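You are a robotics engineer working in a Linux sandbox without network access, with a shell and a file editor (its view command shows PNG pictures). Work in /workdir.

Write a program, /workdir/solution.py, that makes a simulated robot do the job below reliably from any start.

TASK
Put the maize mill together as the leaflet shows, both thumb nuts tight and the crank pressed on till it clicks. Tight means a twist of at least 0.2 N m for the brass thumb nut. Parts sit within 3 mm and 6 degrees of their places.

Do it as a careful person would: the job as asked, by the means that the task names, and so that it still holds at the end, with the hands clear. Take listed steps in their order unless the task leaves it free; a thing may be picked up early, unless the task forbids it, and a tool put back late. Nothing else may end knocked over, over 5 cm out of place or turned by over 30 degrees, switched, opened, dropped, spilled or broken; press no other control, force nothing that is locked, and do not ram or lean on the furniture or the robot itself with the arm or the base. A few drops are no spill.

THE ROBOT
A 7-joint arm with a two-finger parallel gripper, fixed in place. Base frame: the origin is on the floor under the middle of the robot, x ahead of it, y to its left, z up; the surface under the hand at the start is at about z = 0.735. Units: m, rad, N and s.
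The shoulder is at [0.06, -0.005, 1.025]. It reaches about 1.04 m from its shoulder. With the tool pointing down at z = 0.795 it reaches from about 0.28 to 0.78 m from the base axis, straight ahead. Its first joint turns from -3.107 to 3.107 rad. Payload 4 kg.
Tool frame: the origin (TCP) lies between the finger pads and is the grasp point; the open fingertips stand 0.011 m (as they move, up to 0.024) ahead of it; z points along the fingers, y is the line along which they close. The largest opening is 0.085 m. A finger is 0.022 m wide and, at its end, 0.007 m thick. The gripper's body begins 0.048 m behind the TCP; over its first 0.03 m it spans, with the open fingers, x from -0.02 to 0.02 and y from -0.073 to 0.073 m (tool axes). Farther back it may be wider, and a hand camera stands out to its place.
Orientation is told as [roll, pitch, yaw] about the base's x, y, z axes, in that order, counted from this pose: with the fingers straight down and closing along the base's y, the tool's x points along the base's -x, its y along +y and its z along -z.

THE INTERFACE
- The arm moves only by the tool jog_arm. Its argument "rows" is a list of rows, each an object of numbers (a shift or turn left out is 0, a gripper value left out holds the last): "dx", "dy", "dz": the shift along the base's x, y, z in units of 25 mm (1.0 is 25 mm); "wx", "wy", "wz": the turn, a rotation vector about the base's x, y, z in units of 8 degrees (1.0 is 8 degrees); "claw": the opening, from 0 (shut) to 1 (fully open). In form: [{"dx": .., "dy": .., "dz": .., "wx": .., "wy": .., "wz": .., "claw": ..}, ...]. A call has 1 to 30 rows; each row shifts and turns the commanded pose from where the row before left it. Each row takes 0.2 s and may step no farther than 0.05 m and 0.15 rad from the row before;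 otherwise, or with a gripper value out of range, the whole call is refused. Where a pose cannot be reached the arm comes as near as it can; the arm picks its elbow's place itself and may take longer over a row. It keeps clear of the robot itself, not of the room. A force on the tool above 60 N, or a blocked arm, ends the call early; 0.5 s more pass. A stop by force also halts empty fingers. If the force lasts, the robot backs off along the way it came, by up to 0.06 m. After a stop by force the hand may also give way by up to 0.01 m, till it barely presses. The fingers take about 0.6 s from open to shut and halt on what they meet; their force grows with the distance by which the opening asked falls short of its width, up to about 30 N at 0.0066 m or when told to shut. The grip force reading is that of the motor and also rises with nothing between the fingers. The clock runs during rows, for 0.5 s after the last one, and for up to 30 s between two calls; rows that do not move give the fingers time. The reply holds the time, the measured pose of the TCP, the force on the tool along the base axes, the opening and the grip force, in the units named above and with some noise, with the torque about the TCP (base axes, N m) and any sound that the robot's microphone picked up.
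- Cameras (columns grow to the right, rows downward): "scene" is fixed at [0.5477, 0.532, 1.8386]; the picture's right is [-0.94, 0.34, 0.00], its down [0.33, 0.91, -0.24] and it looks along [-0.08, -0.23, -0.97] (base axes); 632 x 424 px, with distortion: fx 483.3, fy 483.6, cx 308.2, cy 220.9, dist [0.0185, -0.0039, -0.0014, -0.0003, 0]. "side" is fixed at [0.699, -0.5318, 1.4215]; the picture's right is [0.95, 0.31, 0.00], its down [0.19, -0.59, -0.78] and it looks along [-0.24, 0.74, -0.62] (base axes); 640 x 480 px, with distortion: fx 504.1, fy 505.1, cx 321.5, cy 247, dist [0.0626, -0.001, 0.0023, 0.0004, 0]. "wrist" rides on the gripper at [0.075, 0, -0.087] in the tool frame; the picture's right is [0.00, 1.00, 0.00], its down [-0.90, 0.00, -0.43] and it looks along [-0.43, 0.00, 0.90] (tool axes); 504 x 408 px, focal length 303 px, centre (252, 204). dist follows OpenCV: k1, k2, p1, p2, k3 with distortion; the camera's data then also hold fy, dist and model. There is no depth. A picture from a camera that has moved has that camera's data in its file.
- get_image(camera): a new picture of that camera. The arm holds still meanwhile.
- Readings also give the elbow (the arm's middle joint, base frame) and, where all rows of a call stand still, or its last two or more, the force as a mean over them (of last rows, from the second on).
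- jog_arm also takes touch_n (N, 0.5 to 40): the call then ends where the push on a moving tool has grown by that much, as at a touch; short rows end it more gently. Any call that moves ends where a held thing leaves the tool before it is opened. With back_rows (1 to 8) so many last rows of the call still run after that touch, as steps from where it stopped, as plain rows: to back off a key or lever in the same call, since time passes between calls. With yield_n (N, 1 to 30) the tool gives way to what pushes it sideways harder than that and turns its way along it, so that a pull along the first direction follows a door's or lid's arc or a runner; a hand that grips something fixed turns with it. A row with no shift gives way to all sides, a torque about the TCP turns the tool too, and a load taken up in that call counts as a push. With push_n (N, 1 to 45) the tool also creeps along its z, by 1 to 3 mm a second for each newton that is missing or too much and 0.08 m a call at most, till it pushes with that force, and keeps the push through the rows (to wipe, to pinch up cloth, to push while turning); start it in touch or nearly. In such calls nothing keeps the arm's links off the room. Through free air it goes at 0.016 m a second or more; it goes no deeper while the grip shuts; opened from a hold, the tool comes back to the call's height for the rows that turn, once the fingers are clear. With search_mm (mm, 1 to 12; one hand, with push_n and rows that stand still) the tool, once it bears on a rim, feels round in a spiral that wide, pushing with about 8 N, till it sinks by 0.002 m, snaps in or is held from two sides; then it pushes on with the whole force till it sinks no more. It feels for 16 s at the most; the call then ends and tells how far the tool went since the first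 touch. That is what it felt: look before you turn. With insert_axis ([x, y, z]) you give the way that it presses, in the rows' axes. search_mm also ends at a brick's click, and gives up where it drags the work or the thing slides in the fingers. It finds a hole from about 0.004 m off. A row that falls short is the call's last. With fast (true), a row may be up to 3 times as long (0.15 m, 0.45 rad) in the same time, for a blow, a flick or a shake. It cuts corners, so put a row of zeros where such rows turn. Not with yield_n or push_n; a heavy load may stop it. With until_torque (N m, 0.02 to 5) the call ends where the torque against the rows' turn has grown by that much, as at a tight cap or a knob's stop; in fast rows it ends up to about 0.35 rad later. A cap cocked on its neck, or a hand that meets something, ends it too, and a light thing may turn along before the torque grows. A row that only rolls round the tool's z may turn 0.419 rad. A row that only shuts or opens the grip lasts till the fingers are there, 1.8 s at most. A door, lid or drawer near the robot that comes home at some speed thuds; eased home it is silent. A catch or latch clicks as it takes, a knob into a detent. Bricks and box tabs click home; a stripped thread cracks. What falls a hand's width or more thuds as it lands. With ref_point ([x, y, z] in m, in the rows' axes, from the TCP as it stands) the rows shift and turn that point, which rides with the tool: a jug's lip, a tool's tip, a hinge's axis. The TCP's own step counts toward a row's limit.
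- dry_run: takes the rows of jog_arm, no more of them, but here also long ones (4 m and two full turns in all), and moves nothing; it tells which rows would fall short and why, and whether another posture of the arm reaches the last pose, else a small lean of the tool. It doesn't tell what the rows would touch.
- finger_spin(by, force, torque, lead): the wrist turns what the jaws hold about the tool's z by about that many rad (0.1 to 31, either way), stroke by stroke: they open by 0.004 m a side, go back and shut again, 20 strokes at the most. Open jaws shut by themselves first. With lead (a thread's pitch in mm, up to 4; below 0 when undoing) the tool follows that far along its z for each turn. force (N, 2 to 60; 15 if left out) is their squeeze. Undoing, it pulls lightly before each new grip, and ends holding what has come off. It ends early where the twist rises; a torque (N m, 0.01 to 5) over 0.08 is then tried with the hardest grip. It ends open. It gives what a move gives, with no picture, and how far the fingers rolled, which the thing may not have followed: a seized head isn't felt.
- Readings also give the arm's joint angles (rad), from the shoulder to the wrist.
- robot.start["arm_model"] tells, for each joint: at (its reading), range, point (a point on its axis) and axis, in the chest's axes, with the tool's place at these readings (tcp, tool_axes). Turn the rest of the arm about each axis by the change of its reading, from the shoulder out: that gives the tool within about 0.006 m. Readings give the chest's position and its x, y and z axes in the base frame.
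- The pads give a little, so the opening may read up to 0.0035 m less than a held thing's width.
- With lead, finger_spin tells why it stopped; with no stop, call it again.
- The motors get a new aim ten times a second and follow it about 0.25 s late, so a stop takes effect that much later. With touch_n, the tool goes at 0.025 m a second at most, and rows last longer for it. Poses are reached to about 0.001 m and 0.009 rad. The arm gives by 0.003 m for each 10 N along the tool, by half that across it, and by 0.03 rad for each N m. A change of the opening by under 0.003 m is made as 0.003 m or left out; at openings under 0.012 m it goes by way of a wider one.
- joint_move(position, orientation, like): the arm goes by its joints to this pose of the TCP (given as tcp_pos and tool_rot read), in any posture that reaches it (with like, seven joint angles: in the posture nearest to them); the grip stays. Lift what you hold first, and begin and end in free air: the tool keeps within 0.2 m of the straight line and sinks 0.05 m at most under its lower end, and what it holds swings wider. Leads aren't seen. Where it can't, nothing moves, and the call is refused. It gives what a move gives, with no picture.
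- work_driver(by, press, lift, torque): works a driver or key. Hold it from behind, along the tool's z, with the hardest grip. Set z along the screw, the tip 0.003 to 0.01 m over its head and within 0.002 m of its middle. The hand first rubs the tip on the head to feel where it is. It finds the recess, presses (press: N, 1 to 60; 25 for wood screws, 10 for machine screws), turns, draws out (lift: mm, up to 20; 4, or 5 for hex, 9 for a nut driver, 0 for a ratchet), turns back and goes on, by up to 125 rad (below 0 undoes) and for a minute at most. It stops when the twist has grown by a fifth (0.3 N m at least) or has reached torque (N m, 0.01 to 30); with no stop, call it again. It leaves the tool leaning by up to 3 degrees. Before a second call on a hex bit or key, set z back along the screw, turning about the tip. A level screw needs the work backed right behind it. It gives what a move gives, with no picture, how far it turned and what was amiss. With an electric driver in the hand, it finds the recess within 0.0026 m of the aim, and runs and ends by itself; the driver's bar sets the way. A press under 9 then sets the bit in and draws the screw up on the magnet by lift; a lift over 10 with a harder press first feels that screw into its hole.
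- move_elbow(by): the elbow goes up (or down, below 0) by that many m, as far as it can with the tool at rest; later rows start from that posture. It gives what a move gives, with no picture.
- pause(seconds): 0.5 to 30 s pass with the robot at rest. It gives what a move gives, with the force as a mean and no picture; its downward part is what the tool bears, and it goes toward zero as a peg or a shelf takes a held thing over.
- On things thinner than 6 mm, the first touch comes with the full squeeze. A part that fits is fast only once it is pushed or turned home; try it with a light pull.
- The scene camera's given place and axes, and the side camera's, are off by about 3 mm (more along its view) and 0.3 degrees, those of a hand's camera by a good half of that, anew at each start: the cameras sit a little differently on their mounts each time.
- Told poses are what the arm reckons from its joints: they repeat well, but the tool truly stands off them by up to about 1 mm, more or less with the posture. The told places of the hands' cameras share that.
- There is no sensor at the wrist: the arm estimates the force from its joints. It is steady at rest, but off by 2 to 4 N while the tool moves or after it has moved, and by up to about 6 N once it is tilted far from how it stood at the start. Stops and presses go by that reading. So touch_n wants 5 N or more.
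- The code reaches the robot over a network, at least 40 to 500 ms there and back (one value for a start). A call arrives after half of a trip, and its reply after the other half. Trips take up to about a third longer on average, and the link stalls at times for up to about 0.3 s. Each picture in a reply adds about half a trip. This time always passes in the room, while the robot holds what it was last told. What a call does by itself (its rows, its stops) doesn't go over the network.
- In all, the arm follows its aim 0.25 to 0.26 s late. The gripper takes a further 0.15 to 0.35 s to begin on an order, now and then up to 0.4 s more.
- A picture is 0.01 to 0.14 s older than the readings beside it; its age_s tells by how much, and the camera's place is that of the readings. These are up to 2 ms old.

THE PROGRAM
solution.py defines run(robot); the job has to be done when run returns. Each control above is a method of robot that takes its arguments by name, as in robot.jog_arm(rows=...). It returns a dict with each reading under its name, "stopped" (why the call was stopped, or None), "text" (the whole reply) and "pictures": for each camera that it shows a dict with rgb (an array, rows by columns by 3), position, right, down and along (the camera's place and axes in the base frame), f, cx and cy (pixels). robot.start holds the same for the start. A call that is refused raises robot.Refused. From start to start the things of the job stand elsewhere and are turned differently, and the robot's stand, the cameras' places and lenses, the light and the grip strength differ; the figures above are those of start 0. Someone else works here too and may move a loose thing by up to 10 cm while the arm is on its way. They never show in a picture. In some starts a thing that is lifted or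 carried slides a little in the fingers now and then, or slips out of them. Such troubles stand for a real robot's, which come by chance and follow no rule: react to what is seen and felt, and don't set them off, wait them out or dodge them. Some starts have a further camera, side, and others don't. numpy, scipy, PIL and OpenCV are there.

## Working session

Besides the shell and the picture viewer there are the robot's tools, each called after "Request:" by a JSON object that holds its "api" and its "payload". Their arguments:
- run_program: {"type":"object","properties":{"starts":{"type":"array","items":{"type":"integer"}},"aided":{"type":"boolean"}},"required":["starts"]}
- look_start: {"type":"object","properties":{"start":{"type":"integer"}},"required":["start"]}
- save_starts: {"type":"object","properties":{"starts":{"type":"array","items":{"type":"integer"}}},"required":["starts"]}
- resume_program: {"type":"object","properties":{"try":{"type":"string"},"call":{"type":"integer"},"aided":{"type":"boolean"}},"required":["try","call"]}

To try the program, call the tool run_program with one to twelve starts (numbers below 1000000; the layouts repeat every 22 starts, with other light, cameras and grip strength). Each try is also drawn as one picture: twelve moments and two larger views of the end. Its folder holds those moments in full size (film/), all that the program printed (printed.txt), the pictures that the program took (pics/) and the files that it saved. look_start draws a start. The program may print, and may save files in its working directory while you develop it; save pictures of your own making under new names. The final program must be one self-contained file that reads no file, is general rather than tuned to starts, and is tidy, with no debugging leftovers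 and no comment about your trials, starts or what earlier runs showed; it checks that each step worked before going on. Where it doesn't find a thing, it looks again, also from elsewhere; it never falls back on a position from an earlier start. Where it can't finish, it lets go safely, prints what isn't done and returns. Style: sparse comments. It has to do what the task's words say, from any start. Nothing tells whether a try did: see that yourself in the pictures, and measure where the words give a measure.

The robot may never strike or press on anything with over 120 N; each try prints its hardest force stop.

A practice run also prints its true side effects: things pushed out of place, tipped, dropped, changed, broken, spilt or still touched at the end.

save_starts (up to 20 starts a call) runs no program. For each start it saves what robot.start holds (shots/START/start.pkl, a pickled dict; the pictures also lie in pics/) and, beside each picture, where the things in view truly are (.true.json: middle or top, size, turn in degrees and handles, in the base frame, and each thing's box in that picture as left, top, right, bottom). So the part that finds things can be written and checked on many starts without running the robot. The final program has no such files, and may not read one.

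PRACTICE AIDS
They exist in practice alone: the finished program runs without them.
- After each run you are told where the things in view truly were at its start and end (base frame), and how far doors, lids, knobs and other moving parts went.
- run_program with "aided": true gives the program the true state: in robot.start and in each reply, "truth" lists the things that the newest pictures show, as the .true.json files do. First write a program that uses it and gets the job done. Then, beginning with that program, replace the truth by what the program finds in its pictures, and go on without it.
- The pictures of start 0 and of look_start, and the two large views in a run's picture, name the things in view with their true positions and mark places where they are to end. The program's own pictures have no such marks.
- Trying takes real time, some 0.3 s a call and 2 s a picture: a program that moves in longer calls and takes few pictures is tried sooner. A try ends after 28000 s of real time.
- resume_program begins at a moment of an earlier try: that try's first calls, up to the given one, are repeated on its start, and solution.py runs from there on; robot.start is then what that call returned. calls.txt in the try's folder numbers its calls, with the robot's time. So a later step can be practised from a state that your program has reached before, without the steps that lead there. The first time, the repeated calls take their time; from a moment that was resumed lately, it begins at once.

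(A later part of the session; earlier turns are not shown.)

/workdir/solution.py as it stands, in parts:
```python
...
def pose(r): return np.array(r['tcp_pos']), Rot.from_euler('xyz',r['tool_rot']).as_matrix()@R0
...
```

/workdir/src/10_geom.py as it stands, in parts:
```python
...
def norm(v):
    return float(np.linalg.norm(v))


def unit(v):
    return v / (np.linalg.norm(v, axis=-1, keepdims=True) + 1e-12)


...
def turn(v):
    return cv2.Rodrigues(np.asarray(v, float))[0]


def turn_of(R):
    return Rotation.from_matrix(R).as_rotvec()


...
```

View /workdir/v/a.png

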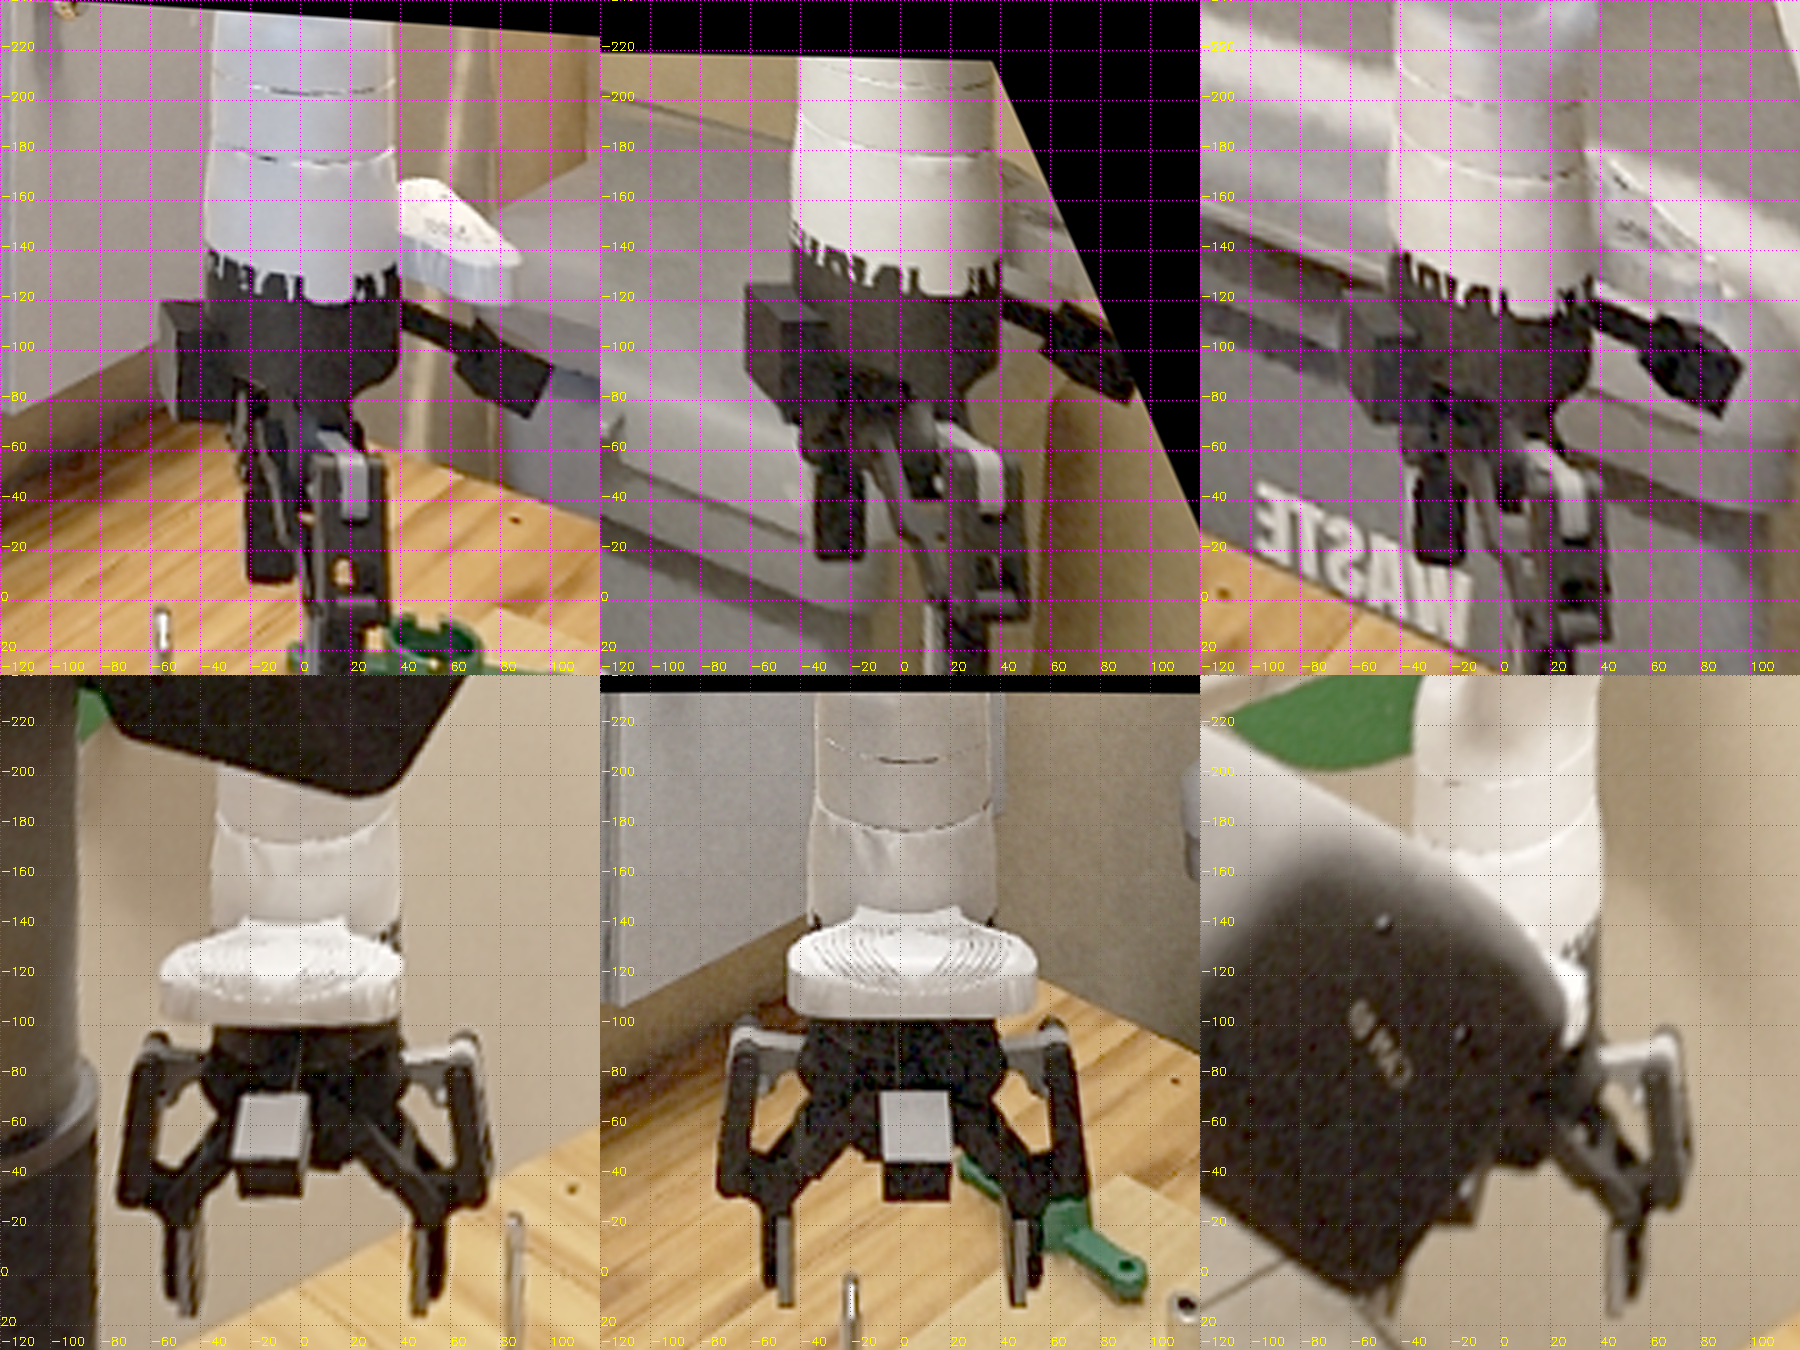

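```bash
cd /workdir; cat > src/40_arm.py <<'E'


# ---------------------------------------------------------------- the arm

def tool_pose(reply):
    return pose(reply['tcp_pos'], Rotation.from_euler('xyz', reply['tool_rot']).as_matrix() @ DOWN)


class Joints:
    """The arm's kinematics, for choosing poses that it can take with its elbow up."""

    def __init__(self, start):
        model = start['arm_model']
        chest = pose(start['chest position'], np.array(start['chest axes']).T)
        self.at, self.range = np.array(model['at']), np.array(model['range'])
        self.point = put(chest, model['point'])
        self.axis = unit(np.array(model['axis']) @ chest[:3, :3].T)
        self.tool = tool_pose(start)
        self.base = self.point[0] * [1, 1, 0]

    def chain(self, q):
        """The tool's pose, and a point on and the direction of each joint's axis."""
        T, points, axes = np.eye(4), [], []
        for p, a, angle in zip(self.point, self.axis, q - self.at):
            points.append(put(T, p))
            axes.append(T[:3, :3] @ a)
            R = turn(a * angle)
            T = T @ pose(p - R @ p, R)
        return T @ self.tool, np.array(points), np.array(axes)
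E
cat > exp1.py <<'E'
import pickle
class Rec:
    def __init__(s,robot): s._r=robot; s.start=robot.start; s.Refused=robot.Refused; s.log=[('start',{},robot.start)]
    def __getattr__(s,n):
        def f(**k):
            r=getattr(s._r,n)(**k); s.log.append((n,k,r)); return r
        return f
def rows_of(a,path):
    out=[]
    for b in path:
        out.append(dict(zip(['dx','dy','dz','wx','wy','wz'],map(float,np.r_[(b[:3,3]-a[:3,3])/0.025,turn_of(b[:3,:3]@a[:3,:3].T)/(8*DEG)])))); a=b
    return out
def run(robot):
    np.set_printoptions(precision=3,suppress=True,linewidth=160)
    r=Rec(robot); st={'aim':tool_pose(r.start)}
    def rep(x,tag=''):
        T=tool_pose(x); print(tag,'err',(T[:3,3]-st['aim'][:3,3])/MM,turn_of(T[:3,:3]@st['aim'][:3,:3].T)*1000,x['joint angles'],x['stopped'],x['clock'],x['force'],x['finger_gap']); return T
    def go(T,tag='',still=0,step=0.04,**k):
        a=st['aim']; w=turn_of(T[:3,:3]@a[:3,:3].T); n=int(max(norm(T[:3,3]-a[:3,3])/step,norm(w)/0.14))+1
        path=[pose(a[:3,3]+(T[:3,3]-a[:3,3])*t,turn(w*t)@a[:3,:3]) for t in np.arange(1,n+1)/n]+[T]*still
        x=r.jog_arm(rows=rows_of(a,path),**k); st['aim']=T; return rep(x,tag)
    def P(x,y,z,yaw=0,lean=0): return pose([x,y,z],turn(Z*yaw*DEG)@turn(-Y*lean*DEG)@DOWN)
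    try:
        T=P(0.45,0.2,1.05,25)
        x=r.joint_move(position=[0.45,0.2,1.05],orientation=[0,0,25*DEG],like=[-0.45,0.3,0,1.4,0,1.4,1.57]); st['aim']=T; rep(x,'jm'); print(x['text'])
        for a in [(0.6,-0.1,1.0,0),(0.6,-0.1,1.0,-90),(0.6,-0.1,1.0,-180),(0.6,-0.1,1.0,-240),(0.6,-0.1,1.0,-120),(0.6,-0.1,1.0,0,45),(0.6,-0.1,1.0,-90,45),(0.6,-0.1,1.0,-90,-45),(0.6,-0.1,1.0,0,0),(0.6,-0.1,1.0,45,45),(0.6,-0.1,1.0,0,0),(0.74,-0.1,0.9,0,0),(0.4,0.0,0.95,0,0),(0.356,0.136,0.95,0,0)]:
            go(P(*a),str(a))
        print(r.move_elbow(by=0.2)['text'])
        for yaw in (70,10,-50,-110,-170,-230):
            go(P(0.356,0.136,0.87,yaw),'cal',still=2); r.get_image(camera='wrist')
        go(P(0.356,0.136,0.87,-110)); go(P(0.356,0.136,0.87,0))
        for g in (0.7,0.5,0.3,0.15,0.0,1.0):
            rep(r.jog_arm(rows=[dict(claw=g)]),'claw'); r.get_image(camera='wrist')
        for i in range(3): rep(r.jog_arm(rows=[{}]),'still')
        rng=np.random.default_rng(0)
        for k in range(5):
            G=P(0.4+0.04*k,0.02*(k%2),0.95-0.03*(k%2),k*7,k*8)
            T=go(G,'new')
            for i in range(4):
                A=st['aim']; T=go(pose(A[:3,3]+G[:3,3]-T[:3,3],G[:3,:3]@T[:3,:3].T@A[:3,:3]),'   fix',still=k%2*2); print('        true err',(T[:3,3]-G[:3,3])/MM,turn_of(T[:3,:3]@G[:3,:3].T)*1000)
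        go(P(0.5,-0.03,0.9)); r.jog_arm(rows=[dict(claw=0)]); go(P(0.5,-0.03,0.79))
        go(P(0.5,-0.03,0.755),'touch',touch_n=6,step=0.004); print(r.log[-1][2]['text'])
        for i in range(2): rep(r.jog_arm(rows=[{},{}]),'still')
        rep(r.jog_arm(rows=[dict(dz=0.4),{},{}]),'up10')
        rep(r.jog_arm(rows=[{},{}],push_n=10),'push'); print(r.log[-1][2]['text'])
        rep(r.jog_arm(rows=[{},{}]),'still')
        rep(r.jog_arm(rows=[dict(dz=0.4),{},{}]),'up10')
    finally:
        pickle.dump(r.log,open('log.pkl','wb'))
E
cat src/[0-4]*.py exp1.py > solution.py
```

```text
(no output)
```

Request:
{"api": "run_program", "payload": {"starts": [0,22], "aided": true}}

```text
start 0: the program ran to its end; ended at 125 s after 80 calls; force stops 0; side effects: none; picture: runs/004_start0/film.png
truly, at the start (base frame, m): mill foot middle [0.471, 0.282, 0.843], turned -129.0 degrees; enamel meal cup middle [0.342, 0.45, 0.769], turned -60.0 degrees; mill chamber middle [0.292, 0.614, 0.758], turned -167.0 degrees; grinding ring middle [0.1, 0.39, 0.759], turned 88.0 degrees; mill spindle middle [0.768, 0.098, 0.813], turned -45.0 degrees; grinding cone middle [0.037, 0.502, 0.769], turned -25.0 degrees; mill hopper middle [0.619, 0.21, 0.772], turned -45.0 degrees; mill bridge middle [0.602, 0.079, 0.755], turned -48.0 degrees; short mill pillar middle [0.356, 0.136, 0.775], turned -60.0 degrees; long mill pillar middle [0.228, 0.461, 0.785], turned -45.0 degrees; short mill pillar middle [0.136, 0.605, 0.775], turned -92.0 degrees; long mill pillar middle [0.135, 0.553, 0.785], turned -45.0 degrees; mill crank middle [0.63, -0.09, 0.756], turned 53.0 degrees; brass thumb nut middle [0.319, 0.215, 0.751], turned 139.0 degrees; brass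 thumb nut middle [0.261, 0.207, 0.751], turned 48.0 degrees; mill parts board middle [0.406, 0.279, 0.745], turned -45.0 degrees
truly, at the end (base frame, m): mill foot middle [0.471, 0.282, 0.843], turned -129.0 degrees; enamel meal cup middle [0.342, 0.45, 0.769], turned -60.0 degrees; mill chamber middle [0.292, 0.614, 0.758], turned -167.0 degrees; grinding ring middle [0.1, 0.39, 0.759], turned 88.0 degrees; mill spindle middle [0.768, 0.098, 0.813], turned -45.0 degrees; grinding cone middle [0.037, 0.502, 0.769], turned -25.0 degrees; mill hopper middle [0.619, 0.21, 0.772], turned -45.0 degrees; mill bridge middle [0.602, 0.079, 0.755], turned -48.0 degrees; short mill pillar middle [0.356, 0.136, 0.775], turned -60.0 degrees; long mill pillar middle [0.228, 0.461, 0.785], turned -45.0 degrees; short mill pillar middle [0.136, 0.605, 0.775], turned -92.0 degrees; long mill pillar middle [0.135, 0.553, 0.785], turned -45.0 degrees; mill crank middle [0.63, -0.09, 0.756], turned 53.0 degrees; brass thumb nut middle [0.319, 0.215, 0.751], turned 139.0 degrees; brass thumb nut middle [0.261, 0.207, 0.751], turned 48.0 degrees; mill parts board middle [0.406, 0.279, 0.745], turned -45.0 degrees
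01] [-1.075, 0.789, -1.412, 1.962, 1.016, 0.648, 2.85] None 108.6 [1.3, 1.7, 1.4] 0.0852
        true err [-0.2  1.1  0.2] [1.357 4.688 0.422]
   fix err [-28.6   0.7  19.9] [ -49.869  160.457 -171.817] [-1.077, 0.791, -1.412, 1.96, 1.016, 0.649, 2.855] None 109.5 [1.3, 2.5, 0.8] 0.0852
        true err [ 0.6 -0.3  0. ] [1.357 4.688 0.422]
 err [-28.    0.4  19.6] [ -67.708  152.131 -157.781] [-0.653, 0.745, -1.072, 1.635, 0.654, 1.353, 2.416] None 111.5 [0.7, 1.2, 2.2] 0.0852
 err [-28.5   0.8  19.4] [ -67.082  154.339 -163.679] [-0.585, 0.899, -0.935, 1.759, 0.806, 1.119, 2.295] None 115.3 [-0.5, 2.1, 2.2] 0.0
touch err [-28.5   0.8  19.3] [ -67.082  154.339 -163.679] [-0.56, 0.955, -0.885, 1.778, 0.862, 1.051, 2.258] None 117.8 [0.9, 0.9, 3.3] 0.0
clock: 117.8
tcp_pos: [0.4715, -0.0292, 0.7743]
tool_rot: [-0.08, 0.148, -0.17]
force: [0.9, 0.9, 3.3]
ft_torque: [0.16, -0.11, 0.21]
finger_gap: 0.0
grasp_force: 24.0
joint angles: [-0.56, 0.955, -0.885, 1.778, 0.862, 1.051, 2.258]
elbow: [0.3441, -0.1882, 1.2718]
joints allow a turn about the tool's z of: [6.283, -1.047]
chest position: [-0.0002, 0.0001, 1.0249]
chest axes: [[1.0, 0.0, 0.0], [0.0, 1.0, 0.0], [0.0, 0.0, 1.0]]
still err [-28.3   0.7  19.6] [ -67.082  154.339 -163.679] [-0.562, 0.955, -0.887, 1.778, 0.862, 1.051, 2.258] None 118.8 [0.8, 0.9, 3.3] 0.0
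still err [-28.3   0.8  19.6] [ -67.082  154.339 -163.679] [-0.562, 0.955, -0.887, 1.778, 0.862, 1.051, 2.258] None 119.9 [0.9, 0.9, 3.3] 0.0
up10 err [-28.5   0.4  28.9] [ -67.082  154.339 -163.679] [-0.569, 0.939, -0.899, 1.775, 0.846, 1.066, 2.269] None 121.2 [1.0, 1.2, 0.9] 0.0
push err [-29.2   0.3  22.6] [ -67.082  154.339 -163.679] [-0.564, 0.948, -0.888, 1.78, 0.857, 1.054, 2.262] None 122.2 [1.6, -0.1, 1.5] 0.0
clock: 122.2
tcp_pos: [0.4708, -0.0297, 0.7776]
tool_rot: [-0.08, 0.148, -0.17]
force: [1.6, -0.1, 1.5]
mean force: [1.23, 0.67, 1.13]
ft_torque: [0.12, 0.06, 0.03]
finger_gap: 0.0
grasp_force: 24.5
joint angles: [-0.564, 0.948, -0.888, 1.78, 0.857, 1.054, 2.262]
elbow: [0.3419, -0.188, 1.2739]
joints allow a turn about the tool's z of: [6.283, -1.047]
chest position: [-0.0002, 0.0001, 1.0249]
chest axes: [[1.0, 0.0, 0.0], [0.0, 1.0, 0.0], [0.0, 0.0, 1.0]]
still err [-29.2   0.4  22.8] [ -67.082  154.339 -163.679] [-0.564, 0.948, -0.89, 1.782, 0.857, 1.054, 2.262] None 123.3 [1.6, -0.1, 1.5] 0.0
up10 err [-29.1   0.6  32.9] [ -67.082  154.339 -163.679] [-0.571, 0.93, -0.902, 1.777, 0.84, 1.073, 2.272] None 124.5 [0.4, 1.8, 0.7] 0.0

start 22: the program ran to its end; ended at 132 s after 80 calls; force stops 0; side effects: none; picture: runs/004_start22/film.png
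truly, at the start (base frame, m): mill foot middle [0.471, 0.282, 0.843], turned -129.0 degrees; enamel meal cup middle [0.342, 0.45, 0.769], turned -60.0 degrees; mill chamber middle [0.292, 0.614, 0.758], turned -167.0 degrees; grinding ring middle [0.1, 0.39, 0.759], turned 88.0 degrees; mill spindle middle [0.768, 0.098, 0.813], turned -45.0 degrees; grinding cone middle [0.037, 0.502, 0.769], turned -25.0 degrees; mill hopper middle [0.619, 0.21, 0.772], turned -45.0 degrees; mill bridge middle [0.602, 0.079, 0.755], turned -48.0 degrees; short mill pillar middle [0.356, 0.136, 0.775], turned -60.0 degrees; long mill pillar middle [0.228, 0.461, 0.785], turned -45.0 degrees; short mill pillar middle [0.136, 0.605, 0.775], turned -92.0 degrees; long mill pillar middle [0.135, 0.553, 0.785], turned -45.0 degrees; mill crank middle [0.63, -0.09, 0.756], turned 53.0 degrees; brass thumb nut middle [0.319, 0.215, 0.751], turned 139.0 degrees; brass thumb nut middle [0.261, 0.207, 0.751], turned 48.0 degrees; mill parts board middle [0.406, 0.279, 0.745], turned -45.0 degrees
truly, at the end (base frame, m): mill foot middle [0.471, 0.282, 0.843], turned -129.0 degrees; enamel meal cup middle [0.342, 0.45, 0.769], turned -60.0 degrees; mill chamber middle [0.292, 0.614, 0.758], turned -167.0 degrees; grinding ring middle [0.1, 0.39, 0.759], turned 88.0 degrees; mill spindle middle [0.768, 0.098, 0.813], turned -45.0 degrees; grinding cone middle [0.037, 0.502, 0.769], turned -25.0 degrees; mill hopper middle [0.619, 0.21, 0.772], turned -45.0 degrees; mill bridge middle [0.602, 0.079, 0.755], turned -48.0 degrees; short mill pillar middle [0.356, 0.136, 0.775], turned -60.0 degrees; long mill pillar middle [0.228, 0.461, 0.785], turned -45.0 degrees; short mill pillar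 middle [0.136, 0.605, 0.775], turned -92.0 degrees; long mill pillar middle [0.135, 0.553, 0.785], turned -45.0 degrees; mill crank middle [0.63, -0.09, 0.756], turned 53.0 degrees; brass thumb nut middle [0.319, 0.215, 0.751], turned 139.0 degrees; brass thumb nut middle [0.261, 0.207, 0.751], turned 48.0 degrees; mill parts board middle [0.406, 0.279, 0.745], turned -45.0 degrees
2, 1.97, 1.021, 0.637, 2.848] None 115.2 [1.1, 0.6, 1.7] 0.0851
        true err [-1.   0.3 -0.3] [ 2.198 -0.526 -0.631]
   fix err [-29.   -0.2  19.2] [ -46.807  153.894 -173.505] [-1.08, 0.789, -1.41, 1.965, 1.021, 0.641, 2.852] None 116.1 [0.3, 0.3, 0.8] 0.0851
        true err [ 0.3 -0.8 -0.4] [ 2.198 -0.526 -0.631]
 err [-29.1   0.1  20. ] [ -68.472  160.521 -164.252] [-0.651, 0.745, -1.068, 1.632, 0.651, 1.36, 2.412] None 118.3 [-1.1, -0.2, 1.6] 0.0851
 err [-29.2   0.7  19.1] [ -70.536  161.608 -162.052] [-0.583, 0.902, -0.934, 1.754, 0.803, 1.127, 2.299] None 121.6 [-0.3, -1.5, 2.1] 0.0
touch err [-28.9   0.4  19. ] [ -70.536  161.608 -162.052] [-0.559, 0.958, -0.885, 1.775, 0.859, 1.059, 2.262] None 124.2 [-0.5, -2.2, 0.8] 0.0
clock: 124.2
tcp_pos: [0.4711, -0.0296, 0.774]
tool_rot: [-0.084, 0.155, -0.169]
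force: [-0.5, -2.2, 0.8]
ft_torque: [0.28, -0.14, -0.01]
finger_gap: 0.0
grasp_force: 30.7
joint angles: [-0.559, 0.958, -0.885, 1.775, 0.859, 1.059, 2.262]
elbow: [0.3451, -0.187, 1.2709]
joints allow a turn about the tool's z of: [6.283, -1.047]
chest position: [-0.0, -0.0, 1.0248]
chest axes: [[1.0, 0.0, 0.0], [0.0, 1.0, 0.0], [0.0, 0.0, 1.0]]
still err [-28.8   0.4  19.5] [ -70.622  160.612 -162.099] [-0.559, 0.956, -0.885, 1.775, 0.859, 1.059, 2.262] None 125.3 [-0.5, -2.2, 0.8] 0.0
still err [-28.8   0.4  19.4] [ -70.622  160.612 -162.099] [-0.559, 0.956, -0.885, 1.775, 0.859, 1.059, 2.262] None 126.5 [-0.5, -2.2, 0.8] 0.0
up10 err [-28.8  -0.2  29.6] [ -70.622  160.612 -162.099] [-0.567, 0.941, -0.899, 1.77, 0.843, 1.077, 2.274] None 127.8 [-0.5, -0.6, 0.9] 0.0
push err [-30.2  -0.7  21.7] [ -70.622  160.612 -162.099] [-0.562, 0.951, -0.887, 1.777, 0.855, 1.061, 2.265] None 129.0 [-0.5, -1.1, 1.1] 0.0
clock: 129.0
tcp_pos: [0.4698, -0.0307, 0.7767]
tool_rot: [-0.084, 0.154, -0.169]
force: [-0.5, -1.1, 1.1]
mean force: [-0.44, -1.06, 0.92]
ft_torque: [0.25, -0.14, -0.13]
finger_gap: 0.0
grasp_force: 30.6
joint angles: [-0.562, 0.951, -0.887, 1.777, 0.855, 1.061, 2.265]
elbow: [0.3431, -0.1879, 1.2729]
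joints allow a turn about the tool's z of: [6.283, -1.047]
chest position: [-0.0, -0.0, 1.0248]
chest axes: [[1.0, 0.0, 0.0], [0.0, 1.0, 0.0], [0.0, 0.0, 1.0]]
still err [-30.2  -0.7  22. ] [ -70.622  160.612 -162.099] [-0.564, 0.951, -0.888, 1.777, 0.855, 1.061, 2.265] None 130.2 [-0.5, -1.2, 1.1] 0.0
up10 err [-30.4  -0.4  31.9] [ -70.622  160.612 -162.099] [-0.569, 0.934, -0.901, 1.773, 0.838, 1.079, 2.276] None 131.5 [0.1, -0.5, 0.6] 0.0
```

```bash
cd /workdir; ls -la --time-style=full-iso runs/*/ | grep -v "^total"; cat runs/*_start22/printed.txt | cut -c1-220
```

```text
runs/003_start0/:
drwxr-xr-x 4 agent agent    4096 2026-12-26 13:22:04.290691980 +0000 .
drwxr-xr-x 5 agent agent    4096 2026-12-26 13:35:43.758731155 +0000 ..
-rw-r--r-- 1 agent agent    3972 1970-01-01 00:00:00.000000000 +0000 calls.txt
drwxr-xr-x 2 agent agent    4096 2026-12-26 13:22:04.270691979 +0000 film
-rw-r--r-- 1 agent agent 1779089 1970-01-01 00:00:00.000000000 +0000 film.png
drwxr-xr-x 2 agent agent    4096 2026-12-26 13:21:42.400772453 +0000 pics
-rw-r--r-- 1 agent agent   26643 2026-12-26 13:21:41.360017872 +0000 printed.txt
-rw-r--r-- 1 agent agent    2826 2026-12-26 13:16:11.978221516 +0000 solution.py

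runs/004_start0/:
drwxr-xr-x 4 agent agent     4096 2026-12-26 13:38:34.694739327 +0000 .
drwxr-xr-x 5 agent agent     4096 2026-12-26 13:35:43.758731155 +0000 ..
-rw-r--r-- 1 agent agent     1477 1970-01-01 00:00:00.000000000 +0000 calls.txt
drwxr-xr-x 2 agent agent     4096 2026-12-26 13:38:34.682739326 +0000 film
-rw-r--r-- 1 agent agent  1598360 1970-01-01 00:00:00.000000000 +0000 film.png
-rw-r--r-- 1 agent agent 10045016 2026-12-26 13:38:20.590738653 +0000 log.pkl
drwxr-xr-x 2 agent agent     4096 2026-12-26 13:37:24.889838889 +0000 pics
-rw-r--r-- 1 agent agent    12403 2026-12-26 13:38:20.583778109 +0000 printed.txt
-rw-r--r-- 1 agent agent    20917 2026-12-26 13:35:43.764300160 +0000 solution.py

runs/004_start22/:
drwxr-xr-x 4 agent agent     4096 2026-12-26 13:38:39.610739562 +0000 .
drwxr-xr-x 5 agent agent     4096 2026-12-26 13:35:43.758731155 +0000 ..
-rw-r--r-- 1 agent agent     1483 1970-01-01 00:00:00.000000000 +0000 calls.txt
drwxr-xr-x 2 agent agent     4096 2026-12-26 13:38:39.602739562 +0000 film
-rw-r--r-- 1 agent agent  1584689 1970-01-01 00:00:00.000000000 +0000 film.png
-rw-r--r-- 1 agent agent 10044799 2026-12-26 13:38:25.766738900 +0000 log.pkl
drwxr-xr-x 2 agent agent     4096 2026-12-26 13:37:27.976625379 +0000 pics
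-rw-r--r-- 1 agent agent    12430 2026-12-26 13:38:25.759521262 +0000 printed.txt
-rw-r--r-- 1 agent agent    20917 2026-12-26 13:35:43.386880558 +0000 solution.py
jm err [0.5 0.2 0. ] [ 0.     0.    -4.332] [-0.26, 0.634, -1.319, 1.436, 0.611, 1.532, 2.545] None 2.2 [-0.5, -1.6, 0.7] 0.0851
clock: 2.2
tcp_pos: [0.4505, 0.2002, 1.05]
tool_rot: [0.0, 0.0, 0.432]
force: [-0.5, -1.6, 0.7]
ft_torque: [0.23, -0.13, -0.1]
finger_gap: 0.0851
grasp_force: 0.0
joint angles: [-0.26, 0.634, -1.319, 1.436, 0.611, 1.532, 2.545]
elbow: [0.293, -0.0721, 1.3682]
chest position: [-0.0, -0.0, 1.0248]
chest axes: [[1.0, 0.0, 0.0], [0.0, 1.0, 0.0], [0.0, 0.0, 1.0]]
(0.6, -0.1, 1.0, 0) err [ 0.2 -0.1 -1.1] [9.    0.009 2.   ] [-0.667, 0.86, -1.152, 1.129, 0.756, 1.569, 2.84] None 4.7 [-0.9, 1.0, 1.2] 0.0851
(0.6, -0.1, 1.0, -90) err [ 1.   0.1 -0.1] [-2.     2.    -0.206] [-0.555, 0.735, -0.798, 1.129, 0.504, 1.466, 1.417] None 7.9 [0.6, -0.9, 1.1] 0.0851
(0.6, -0.1, 1.0, -180) err [ 0.9  0.2 -0.4] [2.    0.002 1.593] [-0.401, 0.653, -0.429, 1.14, 0.258, 1.401, 0.01] None 11.1 [0.5, 0.7, 0.8] 0.0851
(0.6, -0.1, 1.0, -240) err [0.3 0.4 0.1] [ 2.732 -0.731  0.603] [-0.286, 0.62, -0.194, 1.15, 0.112, 1.381, -0.939] None 13.4 [1.0, 0.1, 1.8] 0.0851
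(0.6, -0.1, 1.0, -120) err [ 0.6  0.4 -0.3] [ 0.229 -3.598 -1.608] [-0.518, 0.702, -0.691, 1.141, 0.429, 1.433, 0.937] None 17.2 [-0.7, 0.8, 1.5] 0.0851
(0.6, -0.1, 1.0, 0, 45) err [ 0.2  0.4 -0.8] [-1.409 -1.605  3.585] [-1.073, 0.447, -1.025, 2.042, 1.306, 0.202, 2.182] None 21.1 [-0.8, -0.6, 0.6] 0.0851
(0.6, -0.1, 1.0, -90, 45) err [ 0.2  0.7 -0.2] [3.397 1.42  0.385] [0.026, 0.721, -0.351, 1.3, 0.956, 1.539, 1.014] None 24.5 [-0.9, -1.6, 2.5] 0.0851
(0.6, -0.1, 1.0, -90, -45) err [0.2 0.7 0.3] [-3.393 -2.133  2.679] [-0.84, 1.014, -0.883, 0.927, -0.047, 1.607, 1.775] None 27.6 [-0.2, -0.4, 0.5] 0.0851
(0.6, -0.1, 1.0, 0, 0) err [ 0.3 -0.1 -0.3] [ 3.999 -2.002 -0.996] [-0.628, 0.799, -1.005, 1.133, 0.649, 1.517, 2.897] None 31.0 [-0.2, 0.2, 2.7] 0.0851
(0.6, -0.1, 1.0, 45, 45) err [-0.1 -0.9 -0.2] [ -64.085  157.372 -161.778] [-0.93, 1.604, -2.396, 1.62, 1.559, 1.772, 3.063] None 33.6 [0.5, -0.6, 0.1] 0.0851
(0.6, -0.1, 1.0, 0, 0) err [-0.1 -0.8 -0.1] [ -65.976  163.45  -167.27 ] [-0.543, 1.072, -1.445, 0.895, 1.087, 1.962, 2.599] None 35.9 [-0.9, 0.1, 0.5] 0.0851
(0.74, -0.1, 0.9, 0, 0) err [-28.3   0.4  19.3] [ -68.631  160.448 -162.257] [-0.129, 1.304, -1.171, 0.052, 1.232, 1.977, 3.082] None 37.9 [-0.1, -0.4, 2.2] 0.0851
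(0.4, 0.0, 0.95, 0, 0) err [-29.5  -0.3  19. ] [ -66.481  160.355 -164.411] [-0.874, 0.838, -1.655, 1.862, 0.738, 1.574, 2.014] None 41.4 [0.1, -0.1, 3.1] 0.0851
(0.356, 0.136, 0.95, 0, 0) err [-29.    0.9  20. ] [ -72.893  155.87  -164.171] [-0.496, 0.723, -1.567, 1.887, 0.609, 1.438, 1.717] None 42.9 [-0.8, 0.7, 1.4] 0.0851
clock: 46.5
tcp_pos: [0.3271, 0.1359, 0.9696]
tool_rot: [-0.082, 0.148, -0.171]
force: [-0.8, 0.6, 1.4]
ft_torque: [-0.06, -0.22, -0.14]
finger_gap: 0.0851
grasp_force: 0.0
joint angles: [0.262, 0.208, -0.222, 1.911, 0.021, 1.196, 2.485]
elbow: [0.1441, 0.017, 1.437]
out of reach, approached as far as the arm can: row 1
chest position: [-0.0, -0.0, 1.0248]
chest axes: [[1.0, 0.0, 0.0], [0.0, 1.0, 0.0], [0.0, 0.0, 1.0]]
cal err [-28.6   0.8  19.3] [-171.188   -7.59  -164.309] [-0.045, 0.424, -0.855, 2.101, 0.534, 0.96, 3.06] None 49.5 [0.2, -0.7, 2.3] 0.0851
cal err [-28.4  -0.1  19.6] [ -91.937  142.504 -165.197] [-0.056, 0.422, -0.693, 2.035, 0.297, 0.969, 2.342] None 52.6 [-0.3, -0.4, 0.9] 0.0851
cal err [-28.5   0.1  19.6] [  78.647  152.767 -166.829] [-0.066, 0.335, -0.496, 2.105, 0.021, 0.836, 1.674] None 55.8 [0.2, -1.0, 1.4] 0.0851
cal err [-28.9   0.   19.6] [ 173.883    6.719 -159.596] [0.033, 0.204, -0.305, 2.262, -0.171, 0.627, 0.866] None 58.9 [-0.3, 0.8, 1.6] 0.0851
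cal err [-28.9   0.4  19.5] [  95.491 -143.948 -159.296] [0.384, 0.129, -0.086, 2.349, 0.01, 0.49, -0.461] None 62.1 [-0.7, -1.0, 0.6] 0.0851
cal err [-28.7   0.2  19.1] [ -76.816 -156.767 -162.073] [0.738, 0.183, 0.12, 2.279, 0.237, 0.625, -1.845] None 65.2 [0.5, 0.0, 2.8] 0.0851
 err [-28.6   0.4  19.1] [ 170.343    5.911 -162.877] [-0.183, 0.239, -0.569, 2.253, -0.047, 0.618, 0.728] None 69.4 [0.1, -0.3, 1.2] 0.0851
 err [-28.9   0.3  19.8] [ -69.209  156.351 -159.446] [-0.248, 0.517, -0.962, 2.032, 0.428, 1.014, 2.032] None 72.9 [-0.5, -0.1, 0.8] 0.0851
claw err [-29.    0.4  19.8] [ -69.132  156.388 -160.443] [-0.246, 0.517, -0.962, 2.032, 0.428, 1.012, 2.03] None 74.3 [-0.2, -0.6, 0.7] 0.06
claw err [-29.    0.5  19.8] [ -69.132  156.388 -160.443] [-0.246, 0.517, -0.962, 2.032, 0.428, 1.012, 2.03] None 76.0 [-0.2, -0.6, 0.8] 0.0422
claw err [-29.    0.5  19.8] [ -69.132  156.388 -160.443] [-0.246, 0.517, -0.962, 2.032, 0.428, 1.012, 2.03] None 77.8 [-0.2, -0.5, 0.7] 0.0251
claw err [-28.9   0.5  19.8] [ -69.132  156.388 -160.443] [-0.246, 0.517, -0.962, 2.032, 0.428, 1.012, 2.03] None 79.6 [-0.2, -0.6, 0.8] 0.0133
claw err [-29.    0.4  19.8] [ -69.132  156.388 -160.443] [-0.246, 0.517, -0.962, 2.032, 0.428, 1.012, 2.03] None 81.3 [-0.2, -0.6, 0.7] 0.0
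claw err [-29.    0.5  19.8] [ -69.132  156.388 -160.443] [-0.246, 0.517, -0.962, 2.032, 0.428, 1.012, 2.03] None 83.5 [-0.2, -0.6, 0.7] 0.0851
still err [-29.    0.4  19.8] [ -69.132  156.388 -160.443] [-0.246, 0.517, -0.962, 2.032, 0.428, 1.012, 2.03] None 84.8 [-0.2, -0.6, 0.7] 0.0851
still err [-29.    0.5  19.8] [ -69.132  156.388 -160.443] [-0.246, 0.517, -0.962, 2.032, 0.428, 1.012, 2.03] None 85.8 [-0.2, -0.6, 0.7] 0.0851
still err [-29.    0.4  19.8] [ -69.132  156.388 -160.443] [-0.246, 0.517, -0.962, 2.032, 0.428, 1.012, 2.03] None 86.7 [-0.2, -0.6, 0.7] 0.0851
new err [-29.   -0.3  19.9] [ -63.404  153.873 -159.993] [-0.761, 0.408, -1.08, 1.868, 0.375, 1.272, 2.52] None 88.5 [-1.4, 0.0, 0.9] 0.0851
   fix err [-28.5   0.2  19.6] [ -68.317  156.615 -164.275] [-0.853, 0.412, -1.14, 1.951, 0.438, 1.058, 2.658] None 89.7 [0.8, 0.1, 1.4] 0.0851
        true err [ 0.5  0.5 -0.3] [-4.994  3.01  -3.992]
   fix err [-29.2   0.3  19.7] [ -67.187  161.134 -158.427] [-0.871, 0.414, -1.15, 1.953, 0.431, 1.056, 2.677] None 90.6 [0.0, -0.2, 1.6] 0.0851
        true err [-0.7  0.1  0.1] [1.99  4.005 4.996]
   fix err [-29.2   0.5  19.6] [ -60.214  158.679 -162.681] [-0.874, 0.408, -1.15, 1.958, 0.429, 1.045, 2.672] None 91.6 [0.0, -0.1, 1.8] 0.0851
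        true err [ 0.   0.2 -0.1] [ 4.994 -3.01  -3.992]
   fix err [-28.6  -0.1  19.6] [ -66.086  159.39  -168.612] [-0.859, 0.412, -1.141, 1.951, 0.436, 1.056, 2.662] None 92.5 [0.0, -0.2, 1.1] 0.0851
        true err [ 0.6 -0.6  0. ] [-4.995  2.012 -4.995]
new err [-28.3   0.2  19.6] [ -60.02   152.545 -169.167] [-0.674, 0.449, -1.056, 1.922, 0.494, 1.08, 2.498] None 93.5 [-1.3, -1.4, 1.8] 0.0851
   fix err [-29.1   0.2  19.6] [ -66.486  150.867 -172.869] [-0.768, 0.459, -1.098, 2.026, 0.597, 0.838, 2.613] None 95.1 [-2.1, 0.1, 1.7] 0.0851
        true err [-0.8  0.   0. ] [-6.836 -1.208 -3.149]
   fix err [-29.    0.7  19.7] [ -64.94   151.977 -174.491] [-0.775, 0.464, -1.103, 2.021, 0.59, 0.84, 2.621] None 96.4 [-2.5, -0.4, 1.3] 0.0851
        true err [0.1 0.5 0.1] [ 2.011 -0.133 -2.894]
   fix err [-28.5   0.   19.8] [ -63.77   151.308 -169.543] [-0.782, 0.468, -1.107, 2.019, 0.592, 0.841, 2.632] None 97.8 [-2.1, -0.3, 1.6] 0.0851
        true err [ 0.5 -0.7  0.1] [ 2.012 -0.125  5.106]
   fix err [-29.1   0.   18.9] [ -60.789  151.425 -172.577] [-0.777, 0.464, -1.103, 2.025, 0.592, 0.836, 2.62] None 99.1 [-1.5, -0.5, 1.3] 0.0851
        true err [-0.6  0.  -0.9] [ 2.011 -0.133 -2.894]
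new err [-29.    0.1  19.5] [ -56.763  147.23  -172.633] [-0.84, 0.414, -1.154, 1.888, 0.513, 1.014, 2.698] None 100.3 [-0.2, -0.9, 0.3] 0.0851
   fix err [-28.8  -0.4  19.5] [ -54.655  150.342 -173.908] [-0.958, 0.48, -1.225, 1.979, 0.62, 0.785, 2.82] None 101.5 [1.2, 0.9, 1.3] 0.0851
        true err [ 0.2 -0.5  0. ] [ 2.257  2.881 -1.522]
   fix err [-29.3   0.2  19.2] [ -59.204  149.54  -176.496] [-0.948, 0.473, -1.22, 1.984, 0.625, 0.782, 2.81] None 102.4 [0.9, 0.7, 1.5] 0.0851
        true err [-0.5  0.6 -0.3] [-4.967  0.053 -1.721]
   fix err [-28.4  -0.2  19.1] [ -55.495  154.067 -177.318] [-0.956, 0.482, -1.223, 1.977, 0.621, 0.785, 2.819] None 103.4 [0.3, 1.2, 1.5] 0.0851
        true err [ 0.9 -0.4 -0.1] [ 4.126  3.342 -1.973]
   fix err [-29.2  -0.1  19.9] [ -55.833  147.952 -173.232] [-0.965, 0.473, -1.23, 1.988, 0.621, 0.777, 2.822] None 104.3 [0.4, 0.3, 0.7] 0.0851
        true err [-0.8  0.1  0.8] [-0.701 -5.073  5.098]
new err [-29.5   0.2  19.4] [ -53.376  147.029 -172.856] [-0.796, 0.483, -1.124, 1.962, 0.661, 0.784, 2.679] None 105.3 [-1.9, 0.1, 0.0] 0.0851
   fix err [-28.7   0.1  19.1] [ -51.492  152.229 -176.474] [-0.869, 0.56, -1.121, 2.039, 0.805, 0.543, 2.782] None 106.8 [0.0, 1.3, 0.1] 0.0851
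        true err [ 0.8 -0.1 -0.3] [ 2.038  4.926 -3.899]
   fix err [-29.   -0.1  19.4] [ -50.726  154.043 -172.618] [-0.878, 0.562, -1.131, 2.039, 0.803, 0.545, 2.794] None 108.2 [-0.3, 0.8, 0.2] 0.0851
        true err [-0.3 -0.2  0.3] [1.029 2.411 4.293]
   fix err [-28.3   0.5  19.8] [ -51.674  148.472 -176.792] [-0.866, 0.55, -1.117, 2.046, 0.813, 0.531, 2.773] None 109.5 [-0.2, 0.2, 0.6] 0.0851
        true err [0.7 0.6 0.4] [-2.788 -5.481 -3.562]
   fix err [-28.7  -0.2  19.5] [ -55.198  143.17  -179.988] [-0.871, 0.55, -1.117, 2.051, 0.813, 0.527, 2.775] None 110.9 [0.2, 0.3, 0.6] 0.0851
        true err [-0.4 -0.7 -0.3] [-2.788 -5.481 -3.562]
new err [-28.9  -0.   19.1] [ -47.363  156.575 -173.548] [-1.0, 0.599, -1.326, 1.901, 0.752, 0.778, 2.822] None 112.1 [-0.5, 0.2, 0.2] 0.0851
   fix err [-28.6   0.2  18.6] [ -47.716  152.211 -171.977] [-1.079, 0.785, -1.408, 1.97, 1.026, 0.635, 2.847] None 113.3 [1.0, 1.9, 1.0] 0.0851
        true err [ 0.3  0.2 -0.5] [-0.596 -4.28   1.714]
   fix err [-28.3   0.3  19.9] [ -51.464  154.438 -172.62 ] [-1.075, 0.784, -1.412, 1.962, 1.016, 0.649, 2.85] None 114.2 [1.0, 1.7, 1.0] 0.0851
        true err [0.3 0.1 1.3] [-3.145  2.297 -0.749]
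   fix err [-29.3   0.6  19.6] [ -48.901  154.623 -172.721] [-1.082, 0.787, -1.412, 1.97, 1.021, 0.637, 2.848] None 115.2 [1.1, 0.6, 1.7] 0.0851
        true err [-1.   0.3 -0.3] [ 2.198 -0.526 -0.631]
   fix err [-29.   -0.2  19.2] [ -46.807  153.894 -173.505] [-1.08, 0.789, -1.41, 1.965, 1.021, 0.641, 2.852] None 116.1 [0.3, 0.3, 0.8] 0.0851
        true err [ 0.3 -0.8 -0.4] [ 2.198 -0.526 -0.631]
 err [-29.1   0.1  20. ] [ -68.472  160.521 -164.252] [-0.651, 0.745, -1.068, 1.632, 0.651, 1.36, 2.412] None 118.3 [-1.1, -0.2, 1.6] 0.0851
 err [-29.2   0.7  19.1] [ -70.536  161.608 -162.052] [-0.583, 0.902, -0.934, 1.754, 0.803, 1.127, 2.299] None 121.6 [-0.3, -1.5, 2.1] 0.0
touch err [-28.9   0.4  19. ] [ -70.536  161.608 -162.052] [-0.559, 0.958, -0.885, 1.775, 0.859, 1.059, 2.262] None 124.2 [-0.5, -2.2, 0.8] 0.0
clock: 124.2
tcp_pos: [0.4711, -0.0296, 0.774]
tool_rot: [-0.084, 0.155, -0.169]
force: [-0.5, -2.2, 0.8]
ft_torque: [0.28, -0.14, -0.01]
finger_gap: 0.0
grasp_force: 30.7
joint angles: [-0.559, 0.958, -0.885, 1.775, 0.859, 1.059, 2.262]
elbow: [0.3451, -0.187, 1.2709]
joints allow a turn about the tool's z of: [6.283, -1.047]
chest position: [-0.0, -0.0, 1.0248]
chest axes: [[1.0, 0.0, 0.0], [0.0, 1.0, 0.0], [0.0, 0.0, 1.0]]
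still err [-28.8   0.4  19.5] [ -70.622  160.612 -162.099] [-0.559, 0.956, -0.885, 1.775, 0.859, 1.059, 2.262] None 125.3 [-0.5, -2.2, 0.8] 0.0
still err [-28.8   0.4  19.4] [ -70.622  160.612 -162.099] [-0.559, 0.956, -0.885, 1.775, 0.859, 1.059, 2.262] None 126.5 [-0.5, -2.2, 0.8] 0.0
up10 err [-28.8  -0.2  29.6] [ -70.622  160.612 -162.099] [-0.567, 0.941, -0.899, 1.77, 0.843, 1.077, 2.274] None 127.8 [-0.5, -0.6, 0.9] 0.0
push err [-30.2  -0.7  21.7] [ -70.622  160.612 -162.099] [-0.562, 0.951, -0.887, 1.777, 0.855, 1.061, 2.265] None 129.0 [-0.5, -1.1, 1.1] 0.0
clock: 129.0
tcp_pos: [0.4698, -0.0307, 0.7767]
tool_rot: [-0.084, 0.154, -0.169]
force: [-0.5, -1.1, 1.1]
mean force: [-0.44, -1.06, 0.92]
ft_torque: [0.25, -0.14, -0.13]
finger_gap: 0.0
grasp_force: 30.6
joint angles: [-0.562, 0.951, -0.887, 1.777, 0.855, 1.061, 2.265]
elbow: [0.3431, -0.1879, 1.2729]
joints allow a turn about the tool's z of: [6.283, -1.047]
chest position: [-0.0, -0.0, 1.0248]
chest axes: [[1.0, 0.0, 0.0], [0.0, 1.0, 0.0], [0.0, 0.0, 1.0]]
still err [-30.2  -0.7  22. ] [ -70.622  160.612 -162.099] [-0.564, 0.951, -0.888, 1.777, 0.855, 1.061, 2.265] None 130.2 [-0.5, -1.2, 1.1] 0.0
up10 err [-30.4  -0.4  31.9] [ -70.622  160.612 -162.099] [-0.569, 0.934, -0.901, 1.773, 0.838, 1.079, 2.276] None 131.5 [0.1, -0.5, 0.6] 0.0
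```

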